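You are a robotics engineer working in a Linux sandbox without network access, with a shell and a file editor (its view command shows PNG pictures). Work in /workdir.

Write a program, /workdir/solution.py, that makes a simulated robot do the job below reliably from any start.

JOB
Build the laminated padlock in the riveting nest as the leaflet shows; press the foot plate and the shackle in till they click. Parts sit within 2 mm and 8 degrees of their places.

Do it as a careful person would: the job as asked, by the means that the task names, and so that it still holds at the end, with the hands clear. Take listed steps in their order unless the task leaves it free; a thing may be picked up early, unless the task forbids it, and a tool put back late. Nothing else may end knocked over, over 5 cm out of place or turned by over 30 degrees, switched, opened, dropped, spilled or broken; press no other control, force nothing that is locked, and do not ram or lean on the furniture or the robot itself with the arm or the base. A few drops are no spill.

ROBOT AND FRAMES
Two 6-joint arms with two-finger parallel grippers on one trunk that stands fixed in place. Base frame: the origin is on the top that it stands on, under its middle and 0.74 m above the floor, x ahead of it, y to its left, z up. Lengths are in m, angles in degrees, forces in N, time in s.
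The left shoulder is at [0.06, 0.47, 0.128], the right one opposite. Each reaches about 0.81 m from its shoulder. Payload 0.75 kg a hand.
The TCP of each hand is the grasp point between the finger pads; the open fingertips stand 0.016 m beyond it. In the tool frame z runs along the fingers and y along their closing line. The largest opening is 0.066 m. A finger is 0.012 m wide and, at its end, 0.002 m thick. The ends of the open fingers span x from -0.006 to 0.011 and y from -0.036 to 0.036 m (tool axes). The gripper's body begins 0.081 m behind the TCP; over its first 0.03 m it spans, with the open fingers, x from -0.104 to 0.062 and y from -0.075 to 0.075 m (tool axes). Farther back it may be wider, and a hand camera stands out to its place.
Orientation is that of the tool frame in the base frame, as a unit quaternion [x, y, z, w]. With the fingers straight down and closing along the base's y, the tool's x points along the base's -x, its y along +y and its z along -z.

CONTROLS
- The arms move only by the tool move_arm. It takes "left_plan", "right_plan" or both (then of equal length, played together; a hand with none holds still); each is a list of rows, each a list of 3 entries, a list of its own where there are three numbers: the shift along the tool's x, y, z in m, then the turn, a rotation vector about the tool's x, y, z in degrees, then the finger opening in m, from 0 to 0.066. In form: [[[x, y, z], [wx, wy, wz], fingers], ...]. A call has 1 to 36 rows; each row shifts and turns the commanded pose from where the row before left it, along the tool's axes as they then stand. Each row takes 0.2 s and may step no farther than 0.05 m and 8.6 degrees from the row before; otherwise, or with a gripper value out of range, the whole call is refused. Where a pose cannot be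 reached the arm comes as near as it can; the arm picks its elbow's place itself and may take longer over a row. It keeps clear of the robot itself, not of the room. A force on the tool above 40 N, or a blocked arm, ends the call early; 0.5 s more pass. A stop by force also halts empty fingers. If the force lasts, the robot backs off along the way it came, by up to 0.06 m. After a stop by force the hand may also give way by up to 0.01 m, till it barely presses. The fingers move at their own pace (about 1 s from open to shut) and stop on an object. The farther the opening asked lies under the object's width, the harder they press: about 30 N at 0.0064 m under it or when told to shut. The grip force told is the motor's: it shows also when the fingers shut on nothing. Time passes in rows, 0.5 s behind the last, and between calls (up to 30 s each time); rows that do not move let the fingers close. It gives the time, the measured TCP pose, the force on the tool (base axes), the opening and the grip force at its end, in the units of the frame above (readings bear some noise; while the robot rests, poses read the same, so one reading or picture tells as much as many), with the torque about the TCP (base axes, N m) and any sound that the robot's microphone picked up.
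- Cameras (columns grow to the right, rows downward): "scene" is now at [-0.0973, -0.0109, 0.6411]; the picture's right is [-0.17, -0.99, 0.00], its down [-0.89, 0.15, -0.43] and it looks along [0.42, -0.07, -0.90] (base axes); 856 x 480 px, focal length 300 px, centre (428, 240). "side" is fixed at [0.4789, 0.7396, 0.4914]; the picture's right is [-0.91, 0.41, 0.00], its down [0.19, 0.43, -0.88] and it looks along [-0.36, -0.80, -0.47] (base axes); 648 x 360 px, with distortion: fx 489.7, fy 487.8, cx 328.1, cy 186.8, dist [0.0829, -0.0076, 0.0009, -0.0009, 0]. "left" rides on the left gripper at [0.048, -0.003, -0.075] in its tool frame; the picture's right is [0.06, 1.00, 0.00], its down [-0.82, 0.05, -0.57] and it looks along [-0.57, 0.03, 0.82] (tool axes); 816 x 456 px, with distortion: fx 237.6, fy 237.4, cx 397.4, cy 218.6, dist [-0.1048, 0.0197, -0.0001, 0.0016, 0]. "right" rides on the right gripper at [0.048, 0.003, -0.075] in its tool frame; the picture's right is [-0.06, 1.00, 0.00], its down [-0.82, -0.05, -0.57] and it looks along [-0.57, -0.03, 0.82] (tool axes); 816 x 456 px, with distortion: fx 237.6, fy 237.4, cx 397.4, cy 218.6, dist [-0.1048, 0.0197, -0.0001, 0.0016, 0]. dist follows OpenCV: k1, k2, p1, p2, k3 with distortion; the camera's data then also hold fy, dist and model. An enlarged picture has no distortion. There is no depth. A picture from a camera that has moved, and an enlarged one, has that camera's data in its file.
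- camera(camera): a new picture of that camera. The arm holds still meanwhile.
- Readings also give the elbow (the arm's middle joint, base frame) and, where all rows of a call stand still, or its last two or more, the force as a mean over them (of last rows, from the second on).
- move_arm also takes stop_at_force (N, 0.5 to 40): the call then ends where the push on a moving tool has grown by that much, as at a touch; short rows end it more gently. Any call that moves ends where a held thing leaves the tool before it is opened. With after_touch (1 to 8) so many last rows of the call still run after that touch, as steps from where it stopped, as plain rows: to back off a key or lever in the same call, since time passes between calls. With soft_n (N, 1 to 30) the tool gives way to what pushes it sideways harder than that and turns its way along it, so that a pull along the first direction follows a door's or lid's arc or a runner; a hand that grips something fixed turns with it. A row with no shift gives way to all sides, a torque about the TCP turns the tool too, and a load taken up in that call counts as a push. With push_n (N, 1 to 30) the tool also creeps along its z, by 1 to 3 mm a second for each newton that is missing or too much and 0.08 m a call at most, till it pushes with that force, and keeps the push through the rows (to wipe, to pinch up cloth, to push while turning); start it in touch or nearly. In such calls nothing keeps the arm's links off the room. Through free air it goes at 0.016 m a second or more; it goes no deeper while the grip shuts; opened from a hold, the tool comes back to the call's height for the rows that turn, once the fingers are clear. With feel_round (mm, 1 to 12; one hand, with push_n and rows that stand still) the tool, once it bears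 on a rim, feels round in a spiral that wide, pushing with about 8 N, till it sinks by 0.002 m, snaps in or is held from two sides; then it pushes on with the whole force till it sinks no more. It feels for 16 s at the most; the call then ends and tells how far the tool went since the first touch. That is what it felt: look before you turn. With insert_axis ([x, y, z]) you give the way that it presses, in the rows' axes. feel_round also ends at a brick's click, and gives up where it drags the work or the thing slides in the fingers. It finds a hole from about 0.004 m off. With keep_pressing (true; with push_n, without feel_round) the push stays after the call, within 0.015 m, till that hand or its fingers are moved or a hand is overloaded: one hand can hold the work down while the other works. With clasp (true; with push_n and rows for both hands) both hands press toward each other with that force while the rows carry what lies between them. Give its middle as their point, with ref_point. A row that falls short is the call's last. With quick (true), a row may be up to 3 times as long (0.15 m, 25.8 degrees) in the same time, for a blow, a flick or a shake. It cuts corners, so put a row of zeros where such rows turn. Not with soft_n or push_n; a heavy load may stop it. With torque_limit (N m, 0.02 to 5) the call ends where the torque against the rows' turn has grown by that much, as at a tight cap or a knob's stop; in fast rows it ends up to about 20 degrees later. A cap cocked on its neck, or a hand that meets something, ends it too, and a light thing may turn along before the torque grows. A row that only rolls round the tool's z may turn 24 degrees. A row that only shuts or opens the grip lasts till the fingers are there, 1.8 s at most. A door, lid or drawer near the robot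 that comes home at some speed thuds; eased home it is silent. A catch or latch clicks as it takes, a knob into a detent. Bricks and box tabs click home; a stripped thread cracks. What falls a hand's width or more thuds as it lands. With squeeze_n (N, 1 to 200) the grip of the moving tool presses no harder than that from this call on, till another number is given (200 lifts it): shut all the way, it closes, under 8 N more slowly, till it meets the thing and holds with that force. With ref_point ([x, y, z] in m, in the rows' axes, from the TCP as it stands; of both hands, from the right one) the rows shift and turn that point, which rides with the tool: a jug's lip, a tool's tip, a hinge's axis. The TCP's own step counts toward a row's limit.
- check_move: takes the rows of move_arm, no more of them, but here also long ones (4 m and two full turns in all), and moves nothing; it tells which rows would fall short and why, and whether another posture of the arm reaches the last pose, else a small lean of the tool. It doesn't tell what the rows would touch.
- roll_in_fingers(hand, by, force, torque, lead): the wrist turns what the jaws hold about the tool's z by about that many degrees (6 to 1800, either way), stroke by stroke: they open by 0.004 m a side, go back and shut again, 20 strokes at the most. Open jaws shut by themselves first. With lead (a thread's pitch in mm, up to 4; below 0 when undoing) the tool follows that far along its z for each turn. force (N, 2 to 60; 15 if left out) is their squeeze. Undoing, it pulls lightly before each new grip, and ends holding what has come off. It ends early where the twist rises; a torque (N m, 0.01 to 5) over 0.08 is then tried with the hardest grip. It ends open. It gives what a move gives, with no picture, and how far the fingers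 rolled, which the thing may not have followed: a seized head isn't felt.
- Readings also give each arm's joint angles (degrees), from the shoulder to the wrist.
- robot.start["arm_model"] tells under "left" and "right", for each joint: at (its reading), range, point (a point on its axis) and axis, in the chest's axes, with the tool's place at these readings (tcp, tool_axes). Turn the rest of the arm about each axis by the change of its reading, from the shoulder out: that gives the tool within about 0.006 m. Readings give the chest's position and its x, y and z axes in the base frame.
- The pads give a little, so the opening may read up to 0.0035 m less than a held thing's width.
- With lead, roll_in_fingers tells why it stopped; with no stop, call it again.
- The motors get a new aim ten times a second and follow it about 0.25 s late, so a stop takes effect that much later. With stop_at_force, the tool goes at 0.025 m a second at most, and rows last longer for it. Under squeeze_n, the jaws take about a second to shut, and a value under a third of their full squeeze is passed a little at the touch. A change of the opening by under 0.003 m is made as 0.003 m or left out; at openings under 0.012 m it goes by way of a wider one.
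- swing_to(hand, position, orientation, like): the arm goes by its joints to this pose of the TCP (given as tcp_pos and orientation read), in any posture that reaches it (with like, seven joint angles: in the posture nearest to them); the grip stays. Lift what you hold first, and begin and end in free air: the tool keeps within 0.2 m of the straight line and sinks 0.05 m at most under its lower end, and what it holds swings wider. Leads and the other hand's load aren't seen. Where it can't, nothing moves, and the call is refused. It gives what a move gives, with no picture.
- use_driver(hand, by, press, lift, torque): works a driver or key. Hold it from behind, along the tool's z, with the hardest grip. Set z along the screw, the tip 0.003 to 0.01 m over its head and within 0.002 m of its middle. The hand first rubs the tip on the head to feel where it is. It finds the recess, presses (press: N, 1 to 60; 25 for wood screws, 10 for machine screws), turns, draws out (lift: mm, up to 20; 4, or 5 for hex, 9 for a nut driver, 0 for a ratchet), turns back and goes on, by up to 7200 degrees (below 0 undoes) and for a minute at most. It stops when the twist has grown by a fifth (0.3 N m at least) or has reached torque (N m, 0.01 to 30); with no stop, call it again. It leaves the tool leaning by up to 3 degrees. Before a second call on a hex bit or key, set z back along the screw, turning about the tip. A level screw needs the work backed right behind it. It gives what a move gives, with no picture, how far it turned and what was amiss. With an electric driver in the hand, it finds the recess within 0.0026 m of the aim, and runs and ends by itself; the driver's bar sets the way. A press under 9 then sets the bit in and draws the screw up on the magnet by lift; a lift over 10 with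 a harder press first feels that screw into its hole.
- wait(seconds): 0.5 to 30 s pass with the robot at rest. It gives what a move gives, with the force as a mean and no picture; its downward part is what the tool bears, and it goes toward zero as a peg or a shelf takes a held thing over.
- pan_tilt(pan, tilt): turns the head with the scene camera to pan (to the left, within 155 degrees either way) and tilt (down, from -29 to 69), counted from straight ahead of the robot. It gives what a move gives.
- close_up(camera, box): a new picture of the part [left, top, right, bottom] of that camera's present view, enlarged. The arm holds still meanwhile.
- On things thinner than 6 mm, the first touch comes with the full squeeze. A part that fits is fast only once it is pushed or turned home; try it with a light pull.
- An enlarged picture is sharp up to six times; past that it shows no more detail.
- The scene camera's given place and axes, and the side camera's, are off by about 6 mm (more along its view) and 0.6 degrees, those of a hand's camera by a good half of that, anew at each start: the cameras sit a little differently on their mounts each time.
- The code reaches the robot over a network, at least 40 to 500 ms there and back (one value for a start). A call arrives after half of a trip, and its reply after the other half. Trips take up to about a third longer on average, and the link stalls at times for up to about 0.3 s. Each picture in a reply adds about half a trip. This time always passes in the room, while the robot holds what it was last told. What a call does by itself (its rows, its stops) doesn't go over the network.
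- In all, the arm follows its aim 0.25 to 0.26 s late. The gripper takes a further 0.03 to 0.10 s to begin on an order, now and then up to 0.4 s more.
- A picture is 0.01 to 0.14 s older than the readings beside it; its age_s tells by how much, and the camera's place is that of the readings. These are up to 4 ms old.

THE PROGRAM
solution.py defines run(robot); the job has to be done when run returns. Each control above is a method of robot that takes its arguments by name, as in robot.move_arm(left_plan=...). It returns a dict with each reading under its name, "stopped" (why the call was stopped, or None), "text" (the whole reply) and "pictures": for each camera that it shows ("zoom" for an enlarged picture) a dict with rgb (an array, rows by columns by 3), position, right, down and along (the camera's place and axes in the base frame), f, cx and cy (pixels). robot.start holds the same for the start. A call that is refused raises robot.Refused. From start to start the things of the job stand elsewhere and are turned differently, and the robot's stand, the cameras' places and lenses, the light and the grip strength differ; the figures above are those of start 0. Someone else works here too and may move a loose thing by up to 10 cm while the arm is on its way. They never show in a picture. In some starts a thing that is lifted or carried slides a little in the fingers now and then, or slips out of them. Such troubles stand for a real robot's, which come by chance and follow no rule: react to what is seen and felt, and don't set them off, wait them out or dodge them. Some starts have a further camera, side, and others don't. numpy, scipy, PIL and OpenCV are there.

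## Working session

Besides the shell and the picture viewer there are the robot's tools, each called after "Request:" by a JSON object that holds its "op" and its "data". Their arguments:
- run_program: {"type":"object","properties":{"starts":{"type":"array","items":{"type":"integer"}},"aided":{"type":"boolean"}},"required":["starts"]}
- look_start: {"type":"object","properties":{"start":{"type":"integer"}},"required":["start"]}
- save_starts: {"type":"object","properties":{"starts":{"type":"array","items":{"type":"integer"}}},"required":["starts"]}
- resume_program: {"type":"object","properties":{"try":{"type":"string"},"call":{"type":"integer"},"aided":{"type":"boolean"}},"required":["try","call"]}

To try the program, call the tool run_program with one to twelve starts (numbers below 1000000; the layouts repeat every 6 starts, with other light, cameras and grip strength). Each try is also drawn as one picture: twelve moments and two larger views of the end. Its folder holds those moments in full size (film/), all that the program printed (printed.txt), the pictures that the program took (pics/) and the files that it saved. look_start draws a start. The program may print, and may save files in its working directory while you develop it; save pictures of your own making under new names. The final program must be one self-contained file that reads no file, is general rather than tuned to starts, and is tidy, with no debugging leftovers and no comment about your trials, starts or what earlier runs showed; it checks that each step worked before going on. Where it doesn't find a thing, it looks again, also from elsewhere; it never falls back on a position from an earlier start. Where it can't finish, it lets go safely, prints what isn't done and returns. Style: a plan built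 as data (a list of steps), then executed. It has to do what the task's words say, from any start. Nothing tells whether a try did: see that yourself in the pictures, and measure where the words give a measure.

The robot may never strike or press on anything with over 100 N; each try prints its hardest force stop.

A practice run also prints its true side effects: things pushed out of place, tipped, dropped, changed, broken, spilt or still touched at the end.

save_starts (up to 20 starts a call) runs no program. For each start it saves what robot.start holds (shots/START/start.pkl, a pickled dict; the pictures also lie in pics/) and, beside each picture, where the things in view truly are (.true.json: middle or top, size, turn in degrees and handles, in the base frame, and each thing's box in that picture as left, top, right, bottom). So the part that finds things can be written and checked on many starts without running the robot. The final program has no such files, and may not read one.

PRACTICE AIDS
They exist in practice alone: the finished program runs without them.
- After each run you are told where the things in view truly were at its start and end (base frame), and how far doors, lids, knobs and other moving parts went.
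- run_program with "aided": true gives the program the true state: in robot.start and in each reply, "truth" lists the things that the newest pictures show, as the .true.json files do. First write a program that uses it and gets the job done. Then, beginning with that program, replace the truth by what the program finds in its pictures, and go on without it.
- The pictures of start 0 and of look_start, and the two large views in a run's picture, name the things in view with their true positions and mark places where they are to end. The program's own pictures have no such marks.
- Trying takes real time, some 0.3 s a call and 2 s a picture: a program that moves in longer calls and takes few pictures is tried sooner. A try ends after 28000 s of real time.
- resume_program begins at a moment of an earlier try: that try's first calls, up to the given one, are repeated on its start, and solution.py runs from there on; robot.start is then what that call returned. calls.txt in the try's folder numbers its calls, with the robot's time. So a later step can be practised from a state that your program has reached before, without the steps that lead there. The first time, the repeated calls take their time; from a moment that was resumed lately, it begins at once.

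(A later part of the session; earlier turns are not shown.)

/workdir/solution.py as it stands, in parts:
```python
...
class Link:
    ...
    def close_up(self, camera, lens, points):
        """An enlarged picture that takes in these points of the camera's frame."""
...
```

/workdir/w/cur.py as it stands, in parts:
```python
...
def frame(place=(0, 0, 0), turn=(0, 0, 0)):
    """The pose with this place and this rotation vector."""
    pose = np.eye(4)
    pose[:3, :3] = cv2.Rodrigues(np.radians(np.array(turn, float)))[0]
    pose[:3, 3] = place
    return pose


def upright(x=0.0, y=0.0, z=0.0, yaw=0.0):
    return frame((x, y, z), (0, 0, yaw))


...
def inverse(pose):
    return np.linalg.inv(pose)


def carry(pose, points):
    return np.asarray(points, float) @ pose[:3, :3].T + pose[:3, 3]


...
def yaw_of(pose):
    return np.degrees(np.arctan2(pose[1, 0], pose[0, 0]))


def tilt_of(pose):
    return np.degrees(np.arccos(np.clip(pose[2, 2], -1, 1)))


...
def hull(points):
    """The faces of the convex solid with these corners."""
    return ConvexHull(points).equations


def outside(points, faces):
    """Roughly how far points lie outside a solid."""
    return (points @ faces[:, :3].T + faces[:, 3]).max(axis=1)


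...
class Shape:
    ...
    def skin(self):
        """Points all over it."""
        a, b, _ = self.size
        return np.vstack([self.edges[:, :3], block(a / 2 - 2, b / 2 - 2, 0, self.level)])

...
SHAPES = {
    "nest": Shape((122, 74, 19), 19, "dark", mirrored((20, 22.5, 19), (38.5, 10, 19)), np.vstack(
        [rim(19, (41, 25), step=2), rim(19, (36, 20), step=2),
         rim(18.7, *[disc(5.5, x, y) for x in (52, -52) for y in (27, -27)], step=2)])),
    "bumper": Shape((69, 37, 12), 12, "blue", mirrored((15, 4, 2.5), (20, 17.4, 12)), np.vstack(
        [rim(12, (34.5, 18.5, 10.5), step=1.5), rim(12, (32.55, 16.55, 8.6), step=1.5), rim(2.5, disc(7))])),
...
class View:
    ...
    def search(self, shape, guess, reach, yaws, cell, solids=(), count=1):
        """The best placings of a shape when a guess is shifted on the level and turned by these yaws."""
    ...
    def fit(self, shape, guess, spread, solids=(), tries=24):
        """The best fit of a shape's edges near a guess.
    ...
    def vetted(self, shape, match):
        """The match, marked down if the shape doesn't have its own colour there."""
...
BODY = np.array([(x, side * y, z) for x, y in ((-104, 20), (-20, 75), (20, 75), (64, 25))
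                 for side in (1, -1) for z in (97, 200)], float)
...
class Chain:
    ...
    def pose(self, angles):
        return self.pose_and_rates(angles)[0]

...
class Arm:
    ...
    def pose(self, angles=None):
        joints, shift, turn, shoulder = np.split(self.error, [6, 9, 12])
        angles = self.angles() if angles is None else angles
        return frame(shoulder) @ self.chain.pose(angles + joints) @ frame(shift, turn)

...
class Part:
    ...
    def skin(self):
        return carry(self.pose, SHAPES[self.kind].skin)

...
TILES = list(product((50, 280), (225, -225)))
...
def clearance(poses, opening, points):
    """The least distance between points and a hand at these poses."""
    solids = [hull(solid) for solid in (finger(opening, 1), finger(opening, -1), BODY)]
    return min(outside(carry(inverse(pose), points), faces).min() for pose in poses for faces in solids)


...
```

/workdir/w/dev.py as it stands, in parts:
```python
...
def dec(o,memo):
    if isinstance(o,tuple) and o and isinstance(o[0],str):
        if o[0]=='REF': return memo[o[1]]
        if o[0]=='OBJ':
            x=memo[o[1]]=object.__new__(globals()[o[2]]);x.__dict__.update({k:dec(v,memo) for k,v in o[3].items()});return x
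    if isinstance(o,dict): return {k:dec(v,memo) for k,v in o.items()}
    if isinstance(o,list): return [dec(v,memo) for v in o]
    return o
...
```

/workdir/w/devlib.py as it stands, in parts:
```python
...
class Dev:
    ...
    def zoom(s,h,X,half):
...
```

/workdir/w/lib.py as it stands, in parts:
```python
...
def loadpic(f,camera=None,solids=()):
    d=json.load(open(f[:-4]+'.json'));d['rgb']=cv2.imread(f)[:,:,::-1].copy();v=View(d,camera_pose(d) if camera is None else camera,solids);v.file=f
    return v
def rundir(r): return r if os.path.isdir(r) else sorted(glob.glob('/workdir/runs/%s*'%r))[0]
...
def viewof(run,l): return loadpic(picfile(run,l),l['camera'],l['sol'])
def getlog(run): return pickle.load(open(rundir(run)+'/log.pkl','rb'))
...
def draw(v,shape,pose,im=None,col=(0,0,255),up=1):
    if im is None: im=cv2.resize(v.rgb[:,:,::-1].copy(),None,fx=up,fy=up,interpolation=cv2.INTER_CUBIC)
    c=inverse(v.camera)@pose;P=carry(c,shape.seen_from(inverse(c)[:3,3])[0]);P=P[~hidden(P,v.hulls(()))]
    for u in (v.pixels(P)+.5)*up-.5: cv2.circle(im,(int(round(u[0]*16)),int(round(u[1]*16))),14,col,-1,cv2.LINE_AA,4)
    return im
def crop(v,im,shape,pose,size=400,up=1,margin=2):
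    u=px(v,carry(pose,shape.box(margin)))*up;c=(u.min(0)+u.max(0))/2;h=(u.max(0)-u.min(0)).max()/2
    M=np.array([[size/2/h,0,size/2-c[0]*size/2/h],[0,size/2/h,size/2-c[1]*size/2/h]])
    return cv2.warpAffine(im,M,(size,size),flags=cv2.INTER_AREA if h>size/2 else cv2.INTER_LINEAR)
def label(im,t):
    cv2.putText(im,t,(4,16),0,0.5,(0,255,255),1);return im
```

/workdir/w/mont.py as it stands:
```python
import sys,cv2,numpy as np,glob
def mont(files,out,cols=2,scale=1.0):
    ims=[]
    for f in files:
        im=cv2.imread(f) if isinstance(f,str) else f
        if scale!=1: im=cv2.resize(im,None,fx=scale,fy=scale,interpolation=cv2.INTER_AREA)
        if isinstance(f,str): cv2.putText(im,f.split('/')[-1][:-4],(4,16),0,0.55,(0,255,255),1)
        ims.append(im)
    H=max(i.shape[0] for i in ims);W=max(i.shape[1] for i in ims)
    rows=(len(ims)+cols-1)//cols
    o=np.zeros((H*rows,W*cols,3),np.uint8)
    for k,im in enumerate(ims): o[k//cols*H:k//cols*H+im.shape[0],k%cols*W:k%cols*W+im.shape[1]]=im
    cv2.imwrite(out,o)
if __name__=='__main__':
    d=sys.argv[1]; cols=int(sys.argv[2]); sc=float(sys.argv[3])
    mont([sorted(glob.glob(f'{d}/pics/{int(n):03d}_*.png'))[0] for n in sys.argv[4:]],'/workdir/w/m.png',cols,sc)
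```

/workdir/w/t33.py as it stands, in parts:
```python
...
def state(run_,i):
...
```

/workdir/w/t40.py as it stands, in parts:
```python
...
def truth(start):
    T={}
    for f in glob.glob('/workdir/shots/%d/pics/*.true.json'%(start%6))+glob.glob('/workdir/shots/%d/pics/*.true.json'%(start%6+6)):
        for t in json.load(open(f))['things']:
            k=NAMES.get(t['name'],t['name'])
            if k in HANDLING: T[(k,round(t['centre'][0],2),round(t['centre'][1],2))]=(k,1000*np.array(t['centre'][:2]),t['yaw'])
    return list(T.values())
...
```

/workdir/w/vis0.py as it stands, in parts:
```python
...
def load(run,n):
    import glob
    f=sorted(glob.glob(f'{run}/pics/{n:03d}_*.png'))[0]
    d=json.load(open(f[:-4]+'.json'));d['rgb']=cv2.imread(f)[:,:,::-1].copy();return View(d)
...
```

View /workdir/w/m.png

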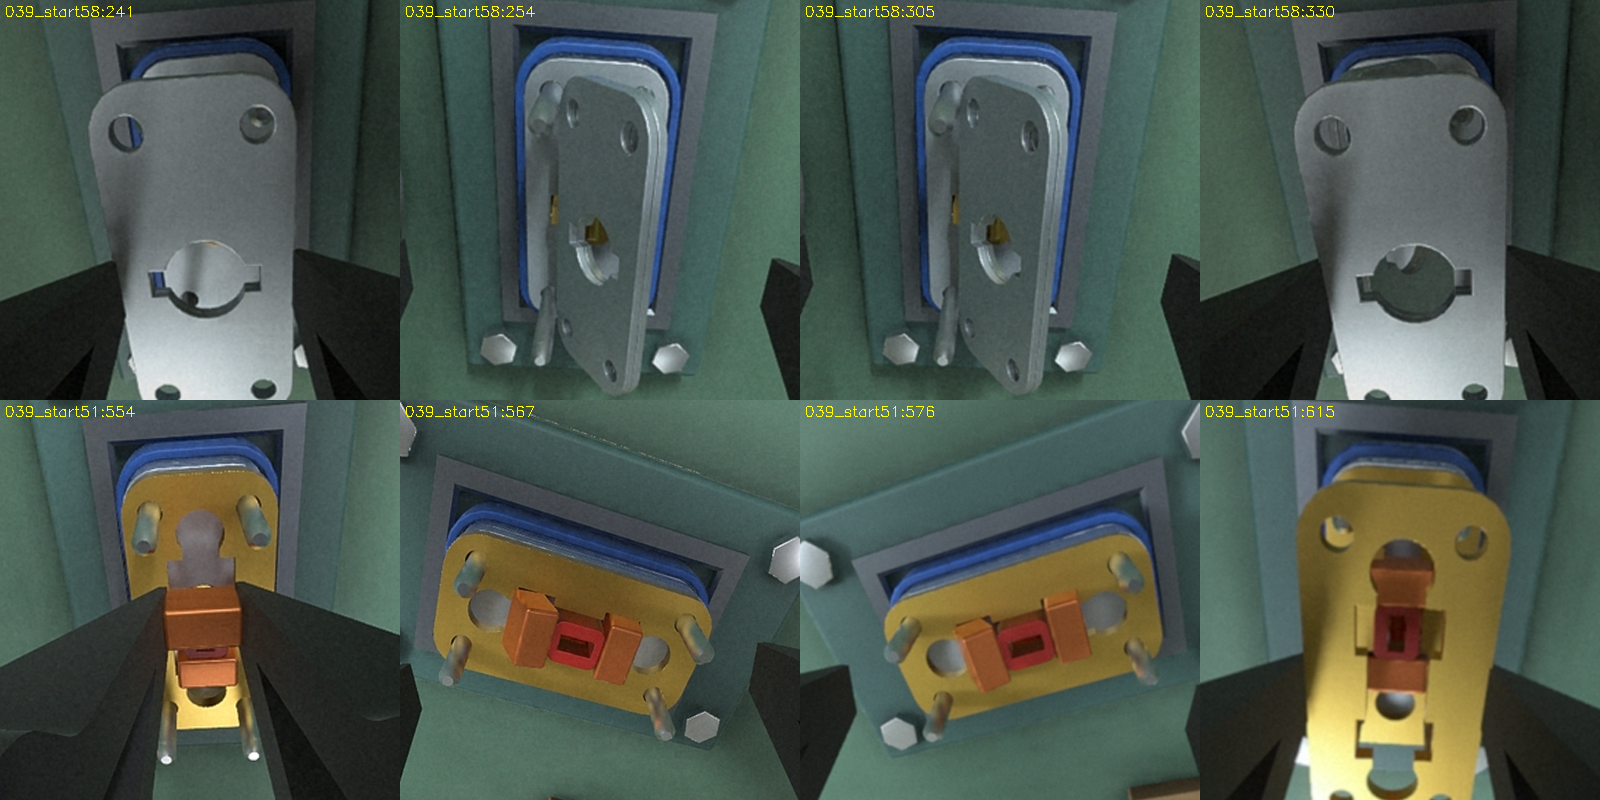

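```bash
cd /workdir/w && cat > t47.py <<'EOF'
from lib import *
ims=[]
for r in ('039_start51','037_start40','037_start46','039_start52'):
    run=rundir(r);L=getlog(run)['log'];seen={}
    for l in L:
        if l['t']=='sight' and l['tag']=='measure_load' and l['kind']=='dog':
            if l['n'] not in seen or l['score']>seen[l['n']]['score']: seen[l['n']]=l
    for n,l in list(seen.items())[:2]:
        v=viewof(run,l);S=SHAPES['dog']
        im=cv2.resize(v.rgb[:,:,::-1].copy(),None,fx=2,fy=2,interpolation=cv2.INTER_CUBIC)
        ims.append(label(crop(v,im,S,l['pose'],330,2,2),'%s:%d %.2f'%(r,n,l['score'])))
mont(ims,'/workdir/w/m.png',4)
EOF
python3 t47.py; cd ..; for r in runs/039_* runs/037_*; do echo -n "$(basename $r) "; awk '/STEP 12/{f=1} /STEP 14/{f=0} f' $r/trace.txt | grep -E "measure_load \(|  above|inspect dog" | sed -e 's/array(//g; s/np\.//g; s/  */ /g' | awk '/measure_load/{printf " | "; k=0} /above/{ if($1!=p) {gsub(/[\[\]]/,""); printf "(%s %s %s)",$3,$4,$5}; p=$1} /inspect/{printf " s%s",$4}'; echo; done
```

```text
039_start48  | (0.9 -0. 0.5) s0.70 | (0.6 0.5 0.8) s0.83
039_start49  | (0.6 0.3 0.4) s0.66 | (-0.8 0. 1.6)(-0.6 -0.5 1.3) s0.87
039_start50  | (-0.3 0. 0.6) s0.69 | (0.5 0.2 1.) s0.80
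039_start51  | (-0.3 0.4 -0.8) s0.64 | (-0.5 -0.1 1.3) s0.48 s0.47
039_start52  | (0.7 -0.1 -1.1) s0.65 | (1. 0.5 -0.2) s0.68
039_start53  | (0.3 0.6 0.5) s0.68 | (-0.1 0.1 0.5) s0.86
039_start54  | (0.9 -0. -0.1) s0.60 | (0.1 -0.4 0.7) s0.77
039_start55  | (0.6 -0.4 -0.2) s0.62 | (0.1 0.4 0.5) s0.81
039_start56  | (0.3 -0. -0.1) s0.65 | (0.2 0.3 0.6) s0.86
039_start57  | (-0.1 0.6 -0.5) s0.88 | (0.7 0.2 0.1) s0.79
039_start58 
039_start59  | (0.6 -0. -0.9) s0.64 | (0.1 0.2 0.1) s0.68
037_start36  | (0.8 0.2 -0.3) s0.75 | (0.2 0.4 1.8)(-0.1 0.1 -0.4) s0.73
037_start37  | (1. -0. -0.8) s0.80 | (0.5 -0.2 0.1) s0.81
037_start38  | (0.7 0.1 -0.6) s0.85 | (0.3 0.1 -0.2) s0.77
037_start39 
037_start40  | (0.3 0.2 -0.7) s0.81 s0.63 | (0.5 0.2 0.3) s0.71
037_start41  | (1.2 -0.3 -1.2) s0.74 | (0.7 0.6 -0.9) s0.74
037_start42  | (1.1 -0.6 -0.6) s0.78 | (0.1 0.1 1.) s0.77
037_start43  | (0.4 0.3 0.1) s0.82 | (-0.1 0.4 0.4) s0.73
037_start44  | (0.9 0.2 0.) s0.85 | (0.2 0.3 0.7) s0.73
037_start45  | (-0.5 0.2 -0.6) s0.72 s0.60 s0.59 | (-0.7 -0.4 -0.) s0.78
037_start46  | (0.4 0.5 -0.3) s0.83 s0.54 | (0.3 0.1 0.9) s0.61
037_start47  | (0.7 0.5 -0.3) s0.81 | (-0.1 -0.2 1.3) s0.72
```

View /workdir/w/m.png

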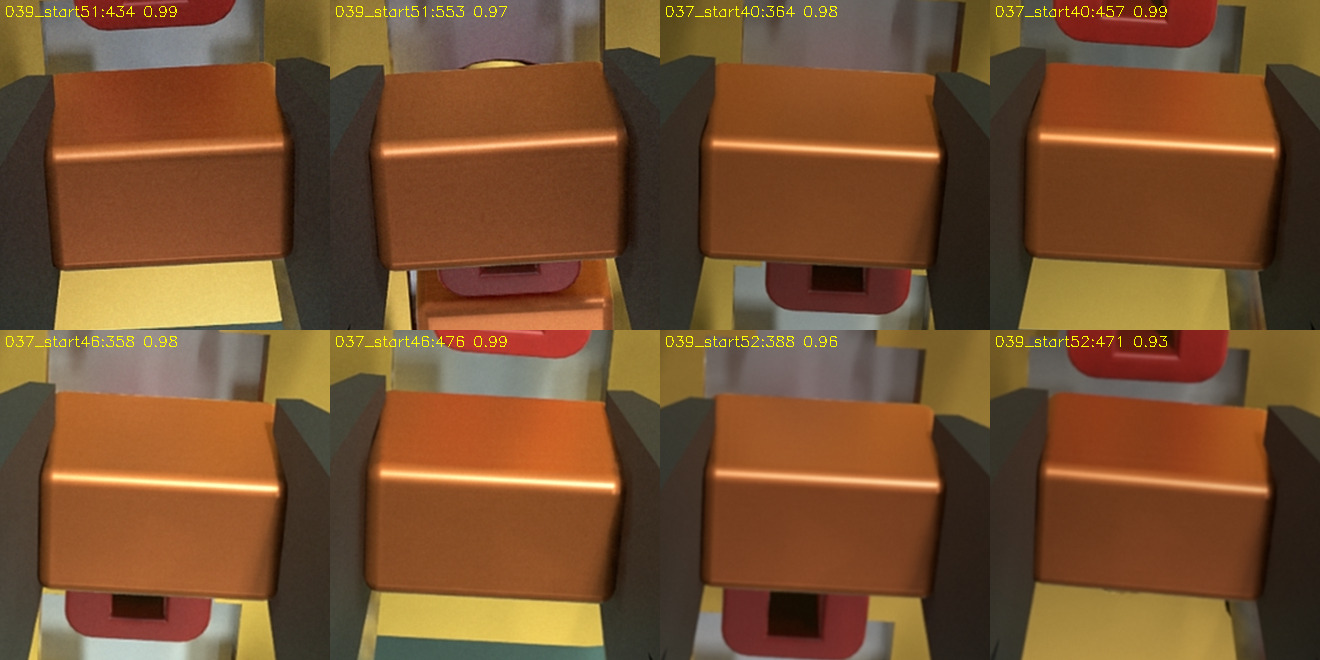

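```bash
cd /workdir && python3 - <<'EOF'
import pickle
for r,a,b in (('039_start51',552,563),('037_start40',456,470),('037_start46',475,488)):
  L=pickle.load(open('/workdir/runs/%s/log.pkl'%r,'rb'))['log'];n=0
  for l in L:
    if l['t']=='call':
        n+=1
        if a<=n<=b:
            h='right' if r=='039_start51' else 'left'
            print(r,n,l['control'],l['kw'].get('box',''),l['r'].get(h+'_tcp_pos'),l['r'].get(h+'_ft_force'),l['r'].get(h+'_opening'))
EOF
sed -n 555,563p runs/039_start51/calls.txt | cut -c1-150
cat > w/x43.py <<'EOF'
import pickle,cv2,numpy as np
RUN,FROM,TO,BOXN,HAND='039_start51',557,562,553,'right'
def run(robot):
    L=[l for l in pickle.load(open('/workdir/runs/%s/log.pkl'%RUN,'rb'))['log'] if l['t']=='call']
    box=L[BOXN-1]['kw']['box'];ims=[]
    for n in range(FROM,TO+1):
        if n>FROM: r=getattr(robot,L[n-1]['control'])(**L[n-1]['kw']) if L[n-1]['control']=='swing_to' else robot.move_arm(**{HAND+'_plan':[[[0,0,0],[0,0,0],0.028]]});print(n,r[HAND+'_tcp_pos'],L[n-1]['r'][HAND+'_tcp_pos'])
        p=robot.close_up(camera=HAND,box=box)['pictures']['zoom']['rgb'][:,200:620,::-1].copy();cv2.putText(p,str(n),(5,20),0,.6,(0,255,255));ims.append(p)
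    cv2.imwrite('seq.png',np.vstack([np.hstack(ims[:3]),np.hstack(ims[3:6])]))
EOF
cp w/x43.py solution.py
```

```text
039_start51 552 swing_to  [0.1911, -0.0098, 0.0702] [-1.1, 0.4, 4.1] 0.0129
039_start51 553 close_up [339.04019897517446, 145.369088232721, 474.8735323085077, 221.2024215660543] None None None
039_start51 554 close_up [174.02749891120453, 29.946252601515198, 635.2987714744429, 287.46579740675867] None None None
039_start51 555 swing_to  [0.1903, -0.0158, 0.0757] [2.9, 10.3, -3.1] 0.0129
039_start51 556 swing_to  [0.192, -0.0102, 0.0602] [0.7, 1.1, 2.6] 0.0129
039_start51 557 swing_to  [0.1904, -0.0155, 0.0754] [0.5, 1.8, -5.9] 0.0129
039_start51 558 swing_to  [0.191, -0.0106, 0.0602] [0.0, 0.9, 3.8] 0.0129
039_start51 559 swing_to  [0.1909, -0.0111, 0.055] [-2.3, -8.6, 2.4] 0.0129
039_start51 560 swing_to  [0.1908, -0.0111, 0.0551] [-0.4, 0.0, -0.3] 0.0129
039_start51 561 move_arm  [0.1908, -0.0111, 0.055] [1.1, 1.8, -0.3] 0.0279
039_start51 562 swing_to  [0.191, -0.0114, 0.0846] [0.7, 1.7, -6.6] 0.0279
039_start51 563 swing_to  [0.1902, -0.011, 0.1423] [0.0, 2.3, -5.7] 0.0279
037_start40 456 swing_to  [0.1001, -0.008, 0.0727] [0.0, -1.6, 3.4] 0.0129
037_start40 457 close_up [330.9619115149251, 143.77430333378365, 466.79524484825833, 219.60763666711696] None None None
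037_start40 458 close_up [110.21043953770652, 0.0, 695.8357587086059, 326.94419659234256] None None None
037_start40 459 swing_to  [0.0984, -0.0071, 0.0809] [1.7, -11.1, -2.7] 0.0129
037_start40 460 swing_to  [0.0996, -0.0085, 0.0667] [-0.3, -2.7, 6.4] 0.0129
037_start40 461 swing_to  [0.0988, -0.0083, 0.0819] [0.0, -1.9, -4.9] 0.0129
037_start40 462 swing_to  [0.1001, -0.0078, 0.0651] [-1.1, -0.6, 3.9] 0.0129
037_start40 463 swing_to  [0.0985, -0.0082, 0.0826] [0.2, -2.7, -5.2] 0.0129
037_start40 464 swing_to  [0.0987, -0.0081, 0.0648] [-0.7, -1.3, 4.3] 0.0129
037_start40 465 swing_to  [0.0985, -0.0076, 0.0598] [-0.5, 5.9, 3.2] 0.0129
037_start40 466 swing_to  [0.0985, -0.0076, 0.0598] [0.7, 0.2, 1.2] 0.0129
037_start40 467 move_arm  [0.0984, -0.0076, 0.0599] [0.1, 0.0, -1.0] 0.0278
037_start40 468 swing_to  [0.0977, -0.0079, 0.0899] [-0.1, -2.8, -5.4] 0.0278
037_start40 469 swing_to  [0.0982, -0.0, 0.087] [1.5, -14.0, -0.8] 0.0278
037_start40 470 move_arm  [0.0981, 0.0001, 0.0868] [1.1, -12.4, -1.3] 0.0659
037_start46 475 swing_to  [0.0978, -0.0077, 0.0752] [0.6, -1.0, 3.3] 0.0129
037_start46 476 close_up [330.63317384217703, 149.77959872878466, 466.4665071755104, 225.61293206211798] None None None
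037_start46 477 close_up [150.47710695999143, 0.0, 668.2137656920274, 289.04316530438825] None None None
037_start46 478 swing_to  [0.0982, -0.0075, 0.0798] [1.1, -13.2, -0.4] 0.0129
037_start46 479 swing_to  [0.0981, -0.0088, 0.0658] [0.6, -4.2, 7.3] 0.0129
037_start46 480 swing_to  [0.099, -0.0077, 0.0821] [0.5, -2.4, -5.9] 0.0129
037_start46 481 swing_to  [0.0991, -0.0072, 0.0631] [0.3, -2.0, 3.5] 0.0129
037_start46 482 swing_to  [0.0983, -0.0083, 0.0818] [-0.6, -2.1, -5.6] 0.0129
037_start46 483 swing_to  [0.0995, -0.0072, 0.0638] [-0.4, -1.7, 4.0] 0.0129
037_start46 484 swing_to  [0.0981, -0.0075, 0.0821] [0.6, -1.7, -6.4] 0.0129
037_start46 485 swing_to  [0.0984, -0.0076, 0.0642] [0.4, -0.7, 4.1] 0.0129
037_start46 486 swing_to  [0.0984, -0.0074, 0.0592] [-0.7, 7.9, 3.6] 0.0129
037_start46 487 swing_to  [0.0984, -0.0074, 0.0593] [-0.1, -1.1, 1.2] 0.0129
037_start46 488 move_arm  [0.0983, -0.0075, 0.0593] [-0.7, -0.5, -0.7] 0.0276
555 1011.7 s swing_to
556 1012.9 s swing_to
557 1014.2 s swing_to
558 1015.4 s swing_to
559 1016.5 s swing_to
560 1017.8 s swing_to
561 1019.1 s move_arm
562 1020.3 s swing_to
563 1021.6 s swing_to
```

Request:
{"op": "resume_program", "data": {"try": "039_start51", "call": 557}}

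```text
start 51: the program ran to its end; ended at 1024 s after 11 calls; force stops 5, the hardest at 48 N; side effects: none; picture: runs/040_start51/film.png
truly, at the start (base frame, m): padlock bumper middle [0.082, -0.101, 0.006], turned -102.0 degrees; bore plate middle [0.325, 0.225, 0.02], turned -2.0 degrees; bore plate middle [0.32, 0.164, 0.02], turned -7.0 degrees; bore plate middle [0.315, 0.102, 0.02], turned -4.0 degrees; bore plate middle [0.31, 0.04, 0.02], turned -8.0 degrees; latch plate middle [0.072, 0.332, 0.02], turned 0.0 degrees; latch plate middle [0.069, 0.27, 0.02], turned -5.0 degrees; latch plate middle [0.066, 0.208, 0.02], turned -2.0 degrees; shackle plate middle [0.063, 0.146, 0.02], turned -6.0 degrees; shackle plate middle [0.06, 0.084, 0.02], turned 0.0 degrees; padlock core middle [0.234, -0.131, 0.011], turned -106.0 degrees; padlock cam middle [0.272, -0.147, 0.006], turned -55.0 degrees; locking dog middle [0.114, -0.248, 0.006], turned -97.0 degrees; locking dog middle [0.155, -0.39, 0.006], turned -50.0 degrees; riveted foot plate middle [0.097, -0.315, 0.022], turned -62.0 degrees; padlock shackle middle [0.265, -0.286, 0.043], turned -112.0 degrees
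truly, at the end (base frame, m): padlock bumper middle [0.195, -0.005, 0.02], turned -90.0 degrees; bore plate middle [0.195, -0.005, 0.022], turned -90.0 degrees; bore plate middle [0.196, -0.005, 0.026], turned -90.0 degrees; bore plate middle [0.196, -0.005, 0.03], turned -90.0 degrees; bore plate middle [0.195, -0.005, 0.034], turned -90.0 degrees; latch plate middle [0.072, 0.332, 0.02], turned 0.0 degrees; latch plate middle [0.195, -0.006, 0.038], turned -90.0 degrees; latch plate middle [0.066, 0.208, 0.02], turned -2.0 degrees; shackle plate middle [0.063, 0.146, 0.02], turned -6.0 degrees; shackle plate middle [0.06, 0.084, 0.02], turned 0.0 degrees; padlock core middle [0.195, -0.005, 0.031], turned -90.0 degrees; padlock cam middle [0.195, -0.005, 0.042], turned -91.0 degrees; locking dog middle [0.195, 0.005, 0.042], turned -90.0 degrees; locking dog middle [0.195, -0.016, 0.045], turned 89.0 degrees; riveted foot plate middle [0.195, -0.005, 0.038], turned -90.0 degrees; padlock shackle middle [0.263, -0.287, 0.043], turned -111.0 degrees
558 [0.191, -0.0104, 0.0598] [0.191, -0.0106, 0.0602]
559 [0.1907, -0.0107, 0.0556] [0.1909, -0.0111, 0.055]
560 [0.1906, -0.0108, 0.0557] [0.1908, -0.0111, 0.0551]
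561 [0.1906, -0.0108, 0.0557] [0.1908, -0.0111, 0.055]
562 [0.1907, -0.0112, 0.0847] [0.191, -0.0114, 0.0846]
```

View /workdir/runs/040_start51/seq.png

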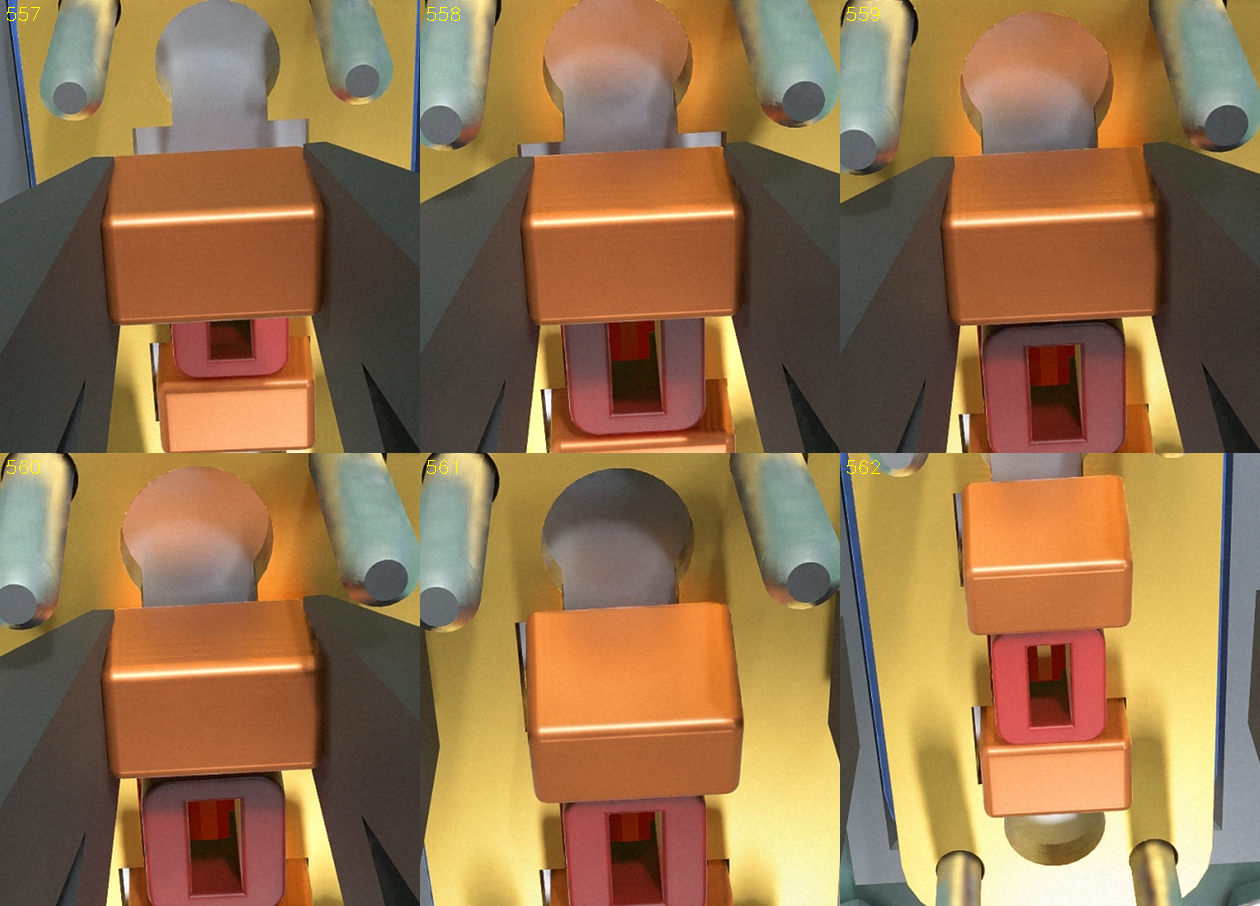

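```bash
cd /workdir/w && cat > t48.py <<'EOF'
from lib import *
exec(open('/workdir/w/dev.py').read().split("STATES={}")[0].split("Setback.__init__=setback")[1])
for r,i,ns,true in (('039_start51',13,(476,477,478,479,481,483,485),(265,-286,-112)),('039_start57',13,(413,414,415,417,419),(265,-286,-112))):
    D=getlog(r)
    i=max(k for k,(n,b) in D['states'].items() if n<ns[0]);job=dec(pickle.loads(D['states'][i][1]),{})
    sh=[p for p in job.loose if p.kind=='shackle'][0];print(r,i,'believed',sh.pose[:3,3],yaw_of(sh.pose))
    C=[l for l in D['log'] if l['t']=='call'];arm=job.arms[1];T=Part('shackle',upright(*true[:2],6,true[2]))
    for n,l in enumerate(C,1):
        job.link.state.update(l['r'])
        if n in ns:
            h=arm.pose();P=carry(inverse(h),T.skin());d=outside(P,hull(BODY));k=d.argmin()
            print(n,bool(l['r']['stopped']),h[:3,3],'true gap %.1f'%d[k],P[k],'believed %.1f'%clearance([h],24,sh.skin()),l['r'].get('right_ft_force'))
EOF
python3 t48.py; cat t40.py | head -30
```

```text
from lib import *
import time
from multiprocessing import Pool
NAMES={'padlock bumper':'bumper','riveted foot plate':'foot plate','padlock core':'core','padlock cam':'cam','locking dog':'dog','padlock shackle':'shackle'}
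def truth(start):
    T={}
    for f in glob.glob('/workdir/shots/%d/pics/*.true.json'%(start%6))+glob.glob('/workdir/shots/%d/pics/*.true.json'%(start%6+6)):
        for t in json.load(open(f))['things']:
            k=NAMES.get(t['name'],t['name'])
            if k in HANDLING: T[(k,round(t['centre'][0],2),round(t['centre'][1],2))]=(k,1000*np.array(t['centre'][:2]),t['yaw'])
    return list(T.values())
def one(run):
    start=int(run.split('start')[-1]);fs=sorted(glob.glob(run+'/pics/*zoom.png'),key=lambda f:int(f.split('/')[-1].split('_')[0]))[:4]
    views=[(loadpic(f),xy,(130,240)) for f,xy in zip(fs,TILES)]
    counts=Counter(s.kind for s in PLAN if s.action=='put')+Counter(nest=1)
    t=time.time();found=identify(views,counts,[]);T=truth(start);bad=[]
    for p in found:
        if p.kind=='nest': continue
        m=min((x for x in T if x[0]==p.kind),key=lambda x:np.linalg.norm(x[1]-p.pose[:2,3]))
        d=np.linalg.norm(m[1]-p.pose[:2,3]);y=wrap(m[2]-yaw_of(p.pose),180)
        if d>18 or abs(y)>10: bad.append('%s d%d yaw%d'%(p.kind,d,y))
    return '%s %.0fs missing %s bad %s'%(run.split('/')[-1],time.time()-t,dict(counts-Counter(p.kind for p in found)),bad)
if __name__=='__main__':
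    runs=[r for pat in sys.argv[1:] for r in sorted(glob.glob('/workdir/runs/%s*'%pat))]
    for r in Pool(2).imap(one,runs): print(r,flush=True)Traceback (most recent call last):
  File "/workdir/w/t48.py", line 6, in <module>
    sh=[p for p in job.loose if p.kind=='shackle'][0];print(r,i,'believed',sh.pose[:3,3],yaw_of(sh.pose))
       ~~~~~~~~~~~~~~~~~~~~~~~~~~~~~~~~~~~~~~~~~~~^^^
IndexError: list index out of range
```

```bash
cd /workdir && for r in runs/039_* runs/037_*; do echo -n "$(basename $r) "; grep -E "  survey" $r/trace.txt | awk '{printf "%s:%d ", $1, NF-2}'; echo; done; grep -m1 "  survey" runs/039_start51/trace.txt; cd w; python3 t40.py 039_start51 039_start57 039_start48 039_start53; python3 - <<'EOF'
import sys;sys.path.insert(0,'/workdir/w')
from lib import *
fs=sorted(glob.glob('/workdir/runs/039_start51/pics/*.png'),key=lambda f:int(f.split('/')[-1].split('_')[0]))
fs=[f for f in fs if 'zoom' in f][:4]
mont([cv2.resize(cv2.imread(f),None,fx=.8,fy=.8,interpolation=cv2.INTER_AREA) for f in fs],'/workdir/w/m.png',2)
EOF
```

```text
039_start48 10:17 
039_start49 10:17 
039_start50 10:17 
039_start51 10:16 106:16 666:6 747:6 834:6 925:6 1012:6 1099:6 1186:6 
039_start52 10:17 
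039_start53 10:17 274:12 
039_start54 10:17 53:17 
039_start55 10:17 
039_start56 10:17 81:16 
039_start57 10:17 
039_start58 10:17 378:11 
039_start59 10:17 
037_start36 10:17 
037_start37 10:17 
037_start38 10:17 
037_start39 10:17 433:11 649:11 732:11 815:11 904:11 983:11 1094:11 
037_start40 10:17 561:6 649:6 743:6 847:6 1152:2 
037_start41 10:17 
037_start42 10:17 
037_start43 10:17 
037_start44 10:17 
037_start45 10:17 
037_start46 10:17 582:6 698:6 
037_start47 10:17 
10   survey nest(202,-11,89) buer(86,-107,77) late(79,335,0) late(75,272,175) late(72,208,-2) bote(322,35,171) bote(328,98,176) shte(66,82,0) bote(339,225,-2) bote(333,162,173) fote(99,-327,117) shte(69,145,173) doog(158,-406,129) caam(282,-157,125) doog(118,-259,83) core(242,-140,74)
039_start51 49s missing {'shackle': 1} bad []
039_start57 53s missing {} bad []
039_start48 44s missing {} bad []
039_start53 45s missing {} bad []
```

View /workdir/w/m.png

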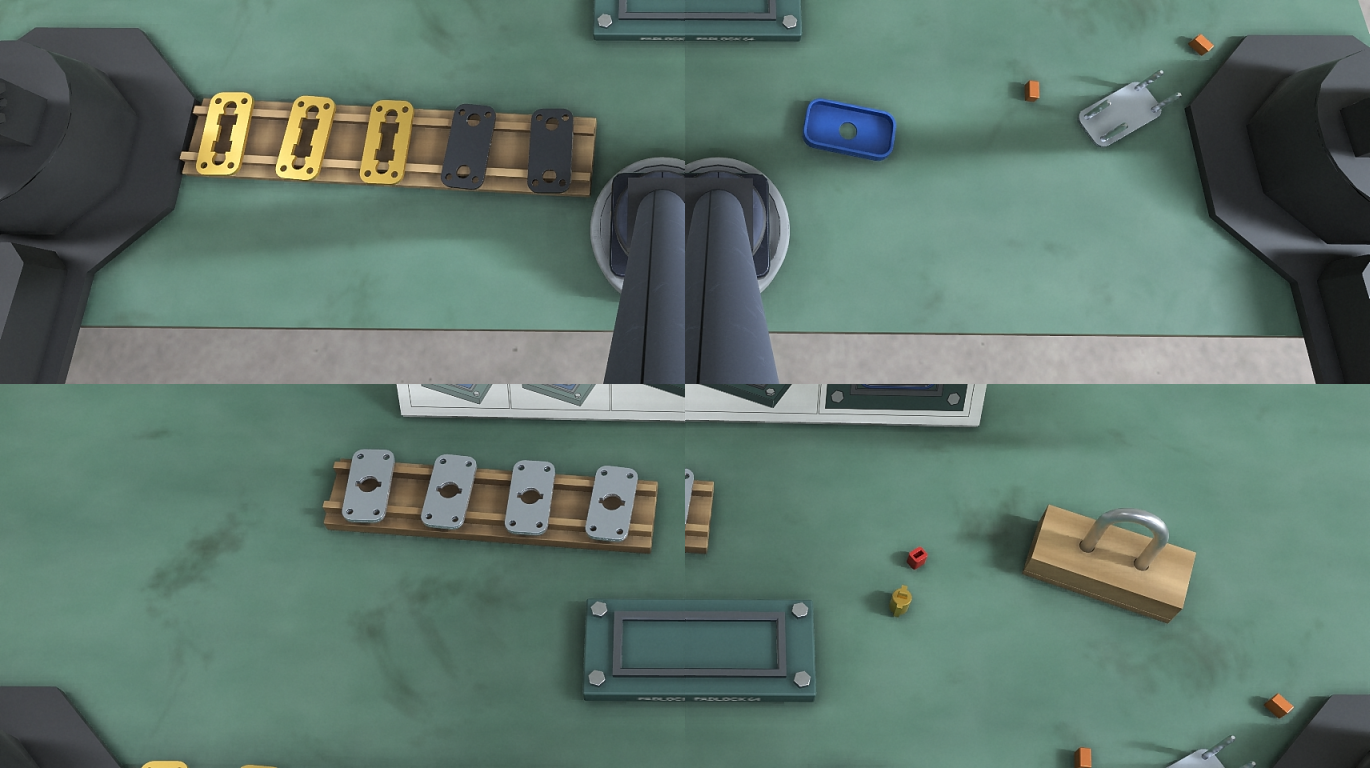

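```bash
cd /workdir/w && sed -i "s/for r,i,ns,true in (('039_start51',13,(476,477,478,479,481,483,485),(265,-286,-112)),('039_start57',13,(413,414,415,417,419),(265,-286,-112))):/for r,i,ns,true in (('039_start57',13,(413,414,415,417,419),(265,-286,-112)),):/" t48.py && python3 t48.py; cat > t49.py <<'EOF'
from t40 import *
def one(run):
    start=int(run.split('start')[-1]);fs=sorted(glob.glob(run+'/pics/*zoom.png'),key=lambda f:int(f.split('/')[-1].split('_')[0]))[:4]
    T=[t for t in truth(start) if t[0]=='shackle'][0];out=run.split('/')[-1];shape=SHAPES['stand']
    for f,xy in zip(fs,TILES):
        if np.any(np.abs(T[1]-xy)>(140,250)): continue
        view=loadpic(f)
        for rough in view.search(shape,upright(*xy,6),(130,240),np.arange(0,180,6),1.5,[],2):
            closer=view.search(shape,rough.pose,5,np.arange(-6,7,3),.55*1.5)[0];fit=view.fit(shape,closer.pose,(2,2,.3,.2,.2,3),tries=2);v=view.vetted(shape,fit)
            out+=' | d%d %.2f %.2f %.2f %.2f'%(np.linalg.norm(v.pose[:2,3]-T[1]),rough.score,closer.score,fit.score,v.score)
    return out
if __name__=='__main__':
    for r in Pool(2).imap(one,sorted(glob.glob('/workdir/runs/03[79]_*'))): print(r,flush=True)
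EOF
python3 t49.py
```

```text
039_start57 13 believed [ 262.02 -294.47    5.99] 67.94033799703783
413 False [ 153.39 -386.66   26.77] true gap 15.3 [-119.35   21.74   81.82] believed 13.5 [-0.6, -0.4, 3.1]
414 False [ 152.97 -394.61   16.81] true gap 1.9 [-105.85   12.39   96.55] believed -3.6 [-5.3, -5.9, 9.8]
415 True [ 157.02 -389.53   10.03] true gap -1.3 [-102.67    5.5    98.51] believed -5.6 [-0.1, 2.7, 3.0]
417 True [ 156.74 -389.41   10.75] true gap -1.8 [-102.18    5.91   98.76] believed -5.8 [-4.3, -2.2, 5.1]
419 True [ 156.86 -388.93    9.94] true gap -2.1 [-101.9    10.28   99.3 ] believed -6.1 [-1.7, 0.1, 2.6]
037_start36 | d0 0.60 0.71 0.80 0.80 | d28 0.28 0.21 0.33 0.33
037_start37 | d7 0.55 0.70 0.87 0.87 | d28 0.27 0.28 0.40 0.40
037_start38 | d2 0.67 0.78 0.91 0.91 | d30 0.32 0.32 0.39 0.39
037_start39 | d5 0.59 0.71 0.79 0.79 | d50 0.24 0.21 0.37 0.37
037_start40 | d8 0.64 0.77 0.86 0.86 | d22 0.34 0.29 0.34 0.34
037_start41 | d4 0.64 0.68 0.69 0.69 | d18 0.31 0.27 0.30 0.30
037_start42 | d3 0.60 0.75 0.82 0.82 | d34 0.28 0.21 0.32 0.32
037_start43 | d14 0.56 0.72 0.80 0.80 | d17 0.26 0.26 0.36 0.36
037_start44 | d9 0.58 0.74 0.81 0.81 | d37 0.34 0.42 0.43 0.43
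037_start45 | d9 0.51 0.68 0.75 0.75 | d52 0.26 0.21 0.35 0.35
037_start46 | d3 0.63 0.75 0.81 0.81 | d24 0.32 0.24 0.36 0.36
037_start47 | d6 0.71 0.73 0.71 0.71 | d31 0.30 0.25 0.32 0.32
039_start48 | d0 0.62 0.75 0.87 0.87 | d28 0.28 0.21 0.38 0.38
039_start49 | d8 0.53 0.67 0.70 0.70 | d20 0.27 0.27 0.47 0.47
039_start50 | d4 0.64 0.76 0.91 0.91 | d35 0.35 0.34 0.39 0.39
039_start51 | d16 0.53 0.55 0.45 0.45 | d34 0.23 0.19 0.34 0.34
039_start52 | d4 0.72 0.77 0.91 0.91 | d31 0.30 0.24 0.40 0.40
039_start53 | d9 0.64 0.67 0.61 0.61 | d23 0.30 0.26 0.32 0.32
039_start54 | d7 0.63 0.74 0.83 0.83 | d21 0.28 0.21 0.37 0.37
039_start55 | d3 0.56 0.72 0.87 0.87 | d18 0.26 0.28 0.43 0.43
039_start56 | d7 0.67 0.73 0.74 0.74 | d27 0.37 0.37 0.39 0.39
039_start57 | d8 0.55 0.70 0.87 0.87 | d38 0.24 0.21 0.37 0.37
039_start58 | d6 0.69 0.72 0.89 0.89 | d21 0.33 0.28 0.33 0.33
039_start59 | d7 0.64 0.70 0.75 0.75 | d36 0.27 0.22 0.40 0.40
```

```bash
cd /workdir/w && cat > t50.py <<'EOF'
from lib import *
run=rundir('039_start58');L=getlog(run)['log'];ims=[];S=SHAPES['bore plate']
for n in (258,262,266,284,288,291):
    ls=[l for l in L if l['t']=='sight' and l['n']==n and l['tag']=='sweep'];l=max(ls,key=lambda l:l['score'])
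    v=viewof(run,l);v.strict=True
    M=[]
    for roll in (40,50,60,-40,-50,-60):
        g=upright(106,8,52,90)@frame(turn=(roll,0,0))
        for r in v.search(S,g,20,np.arange(-12,13,3),1.0)[:1]: M.append((v.vetted(S,v.fit(S,r.pose,(4,4,4,6,6,6))),r.score,roll))
    m,rs,roll=max(M,key=lambda x:x[0].score)
    print(n,len(ls),'sweep best %.2f tilt %d'%(l['score'],tilt_of(l['pose'])),'| seeded %.2f rough %.2f'%(m.score,rs),roll,m.pose[:3,3],'tilt %d'%tilt_of(m.pose),len(v.solids))
    ims.append(label(crop(v,draw(v,S,m.pose,up=2),S,m.pose,400,2,12),'%d %.2f'%(n,m.score)))
mont(ims,'/workdir/w/m.png',3)
EOF
python3 t50.py
```

```text
258 56 sweep best 0.77 tilt 1 | seeded 0.59 rough 0.32 50 [110.44  17.51  52.08] tilt 46 8
262 56 sweep best 0.66 tilt 88 | seeded 0.57 rough 0.35 60 [114.56  11.74  52.91] tilt 60 8
266 56 sweep best 0.68 tilt 3 | seeded 0.81 rough 0.49 -60 [110.35  10.06  50.39] tilt 58 8
284 56 sweep best 0.77 tilt 61 | seeded 0.58 rough 0.31 40 [110.12   3.76  52.01] tilt 41 8
288 56 sweep best 0.64 tilt 91 | seeded 0.59 rough 0.32 40 [125.35  14.46  53.8 ] tilt 37 8
291 56 sweep best 0.67 tilt 0 | seeded 0.81 rough 0.46 -60 [110.55  10.1   49.68] tilt 59 8
```

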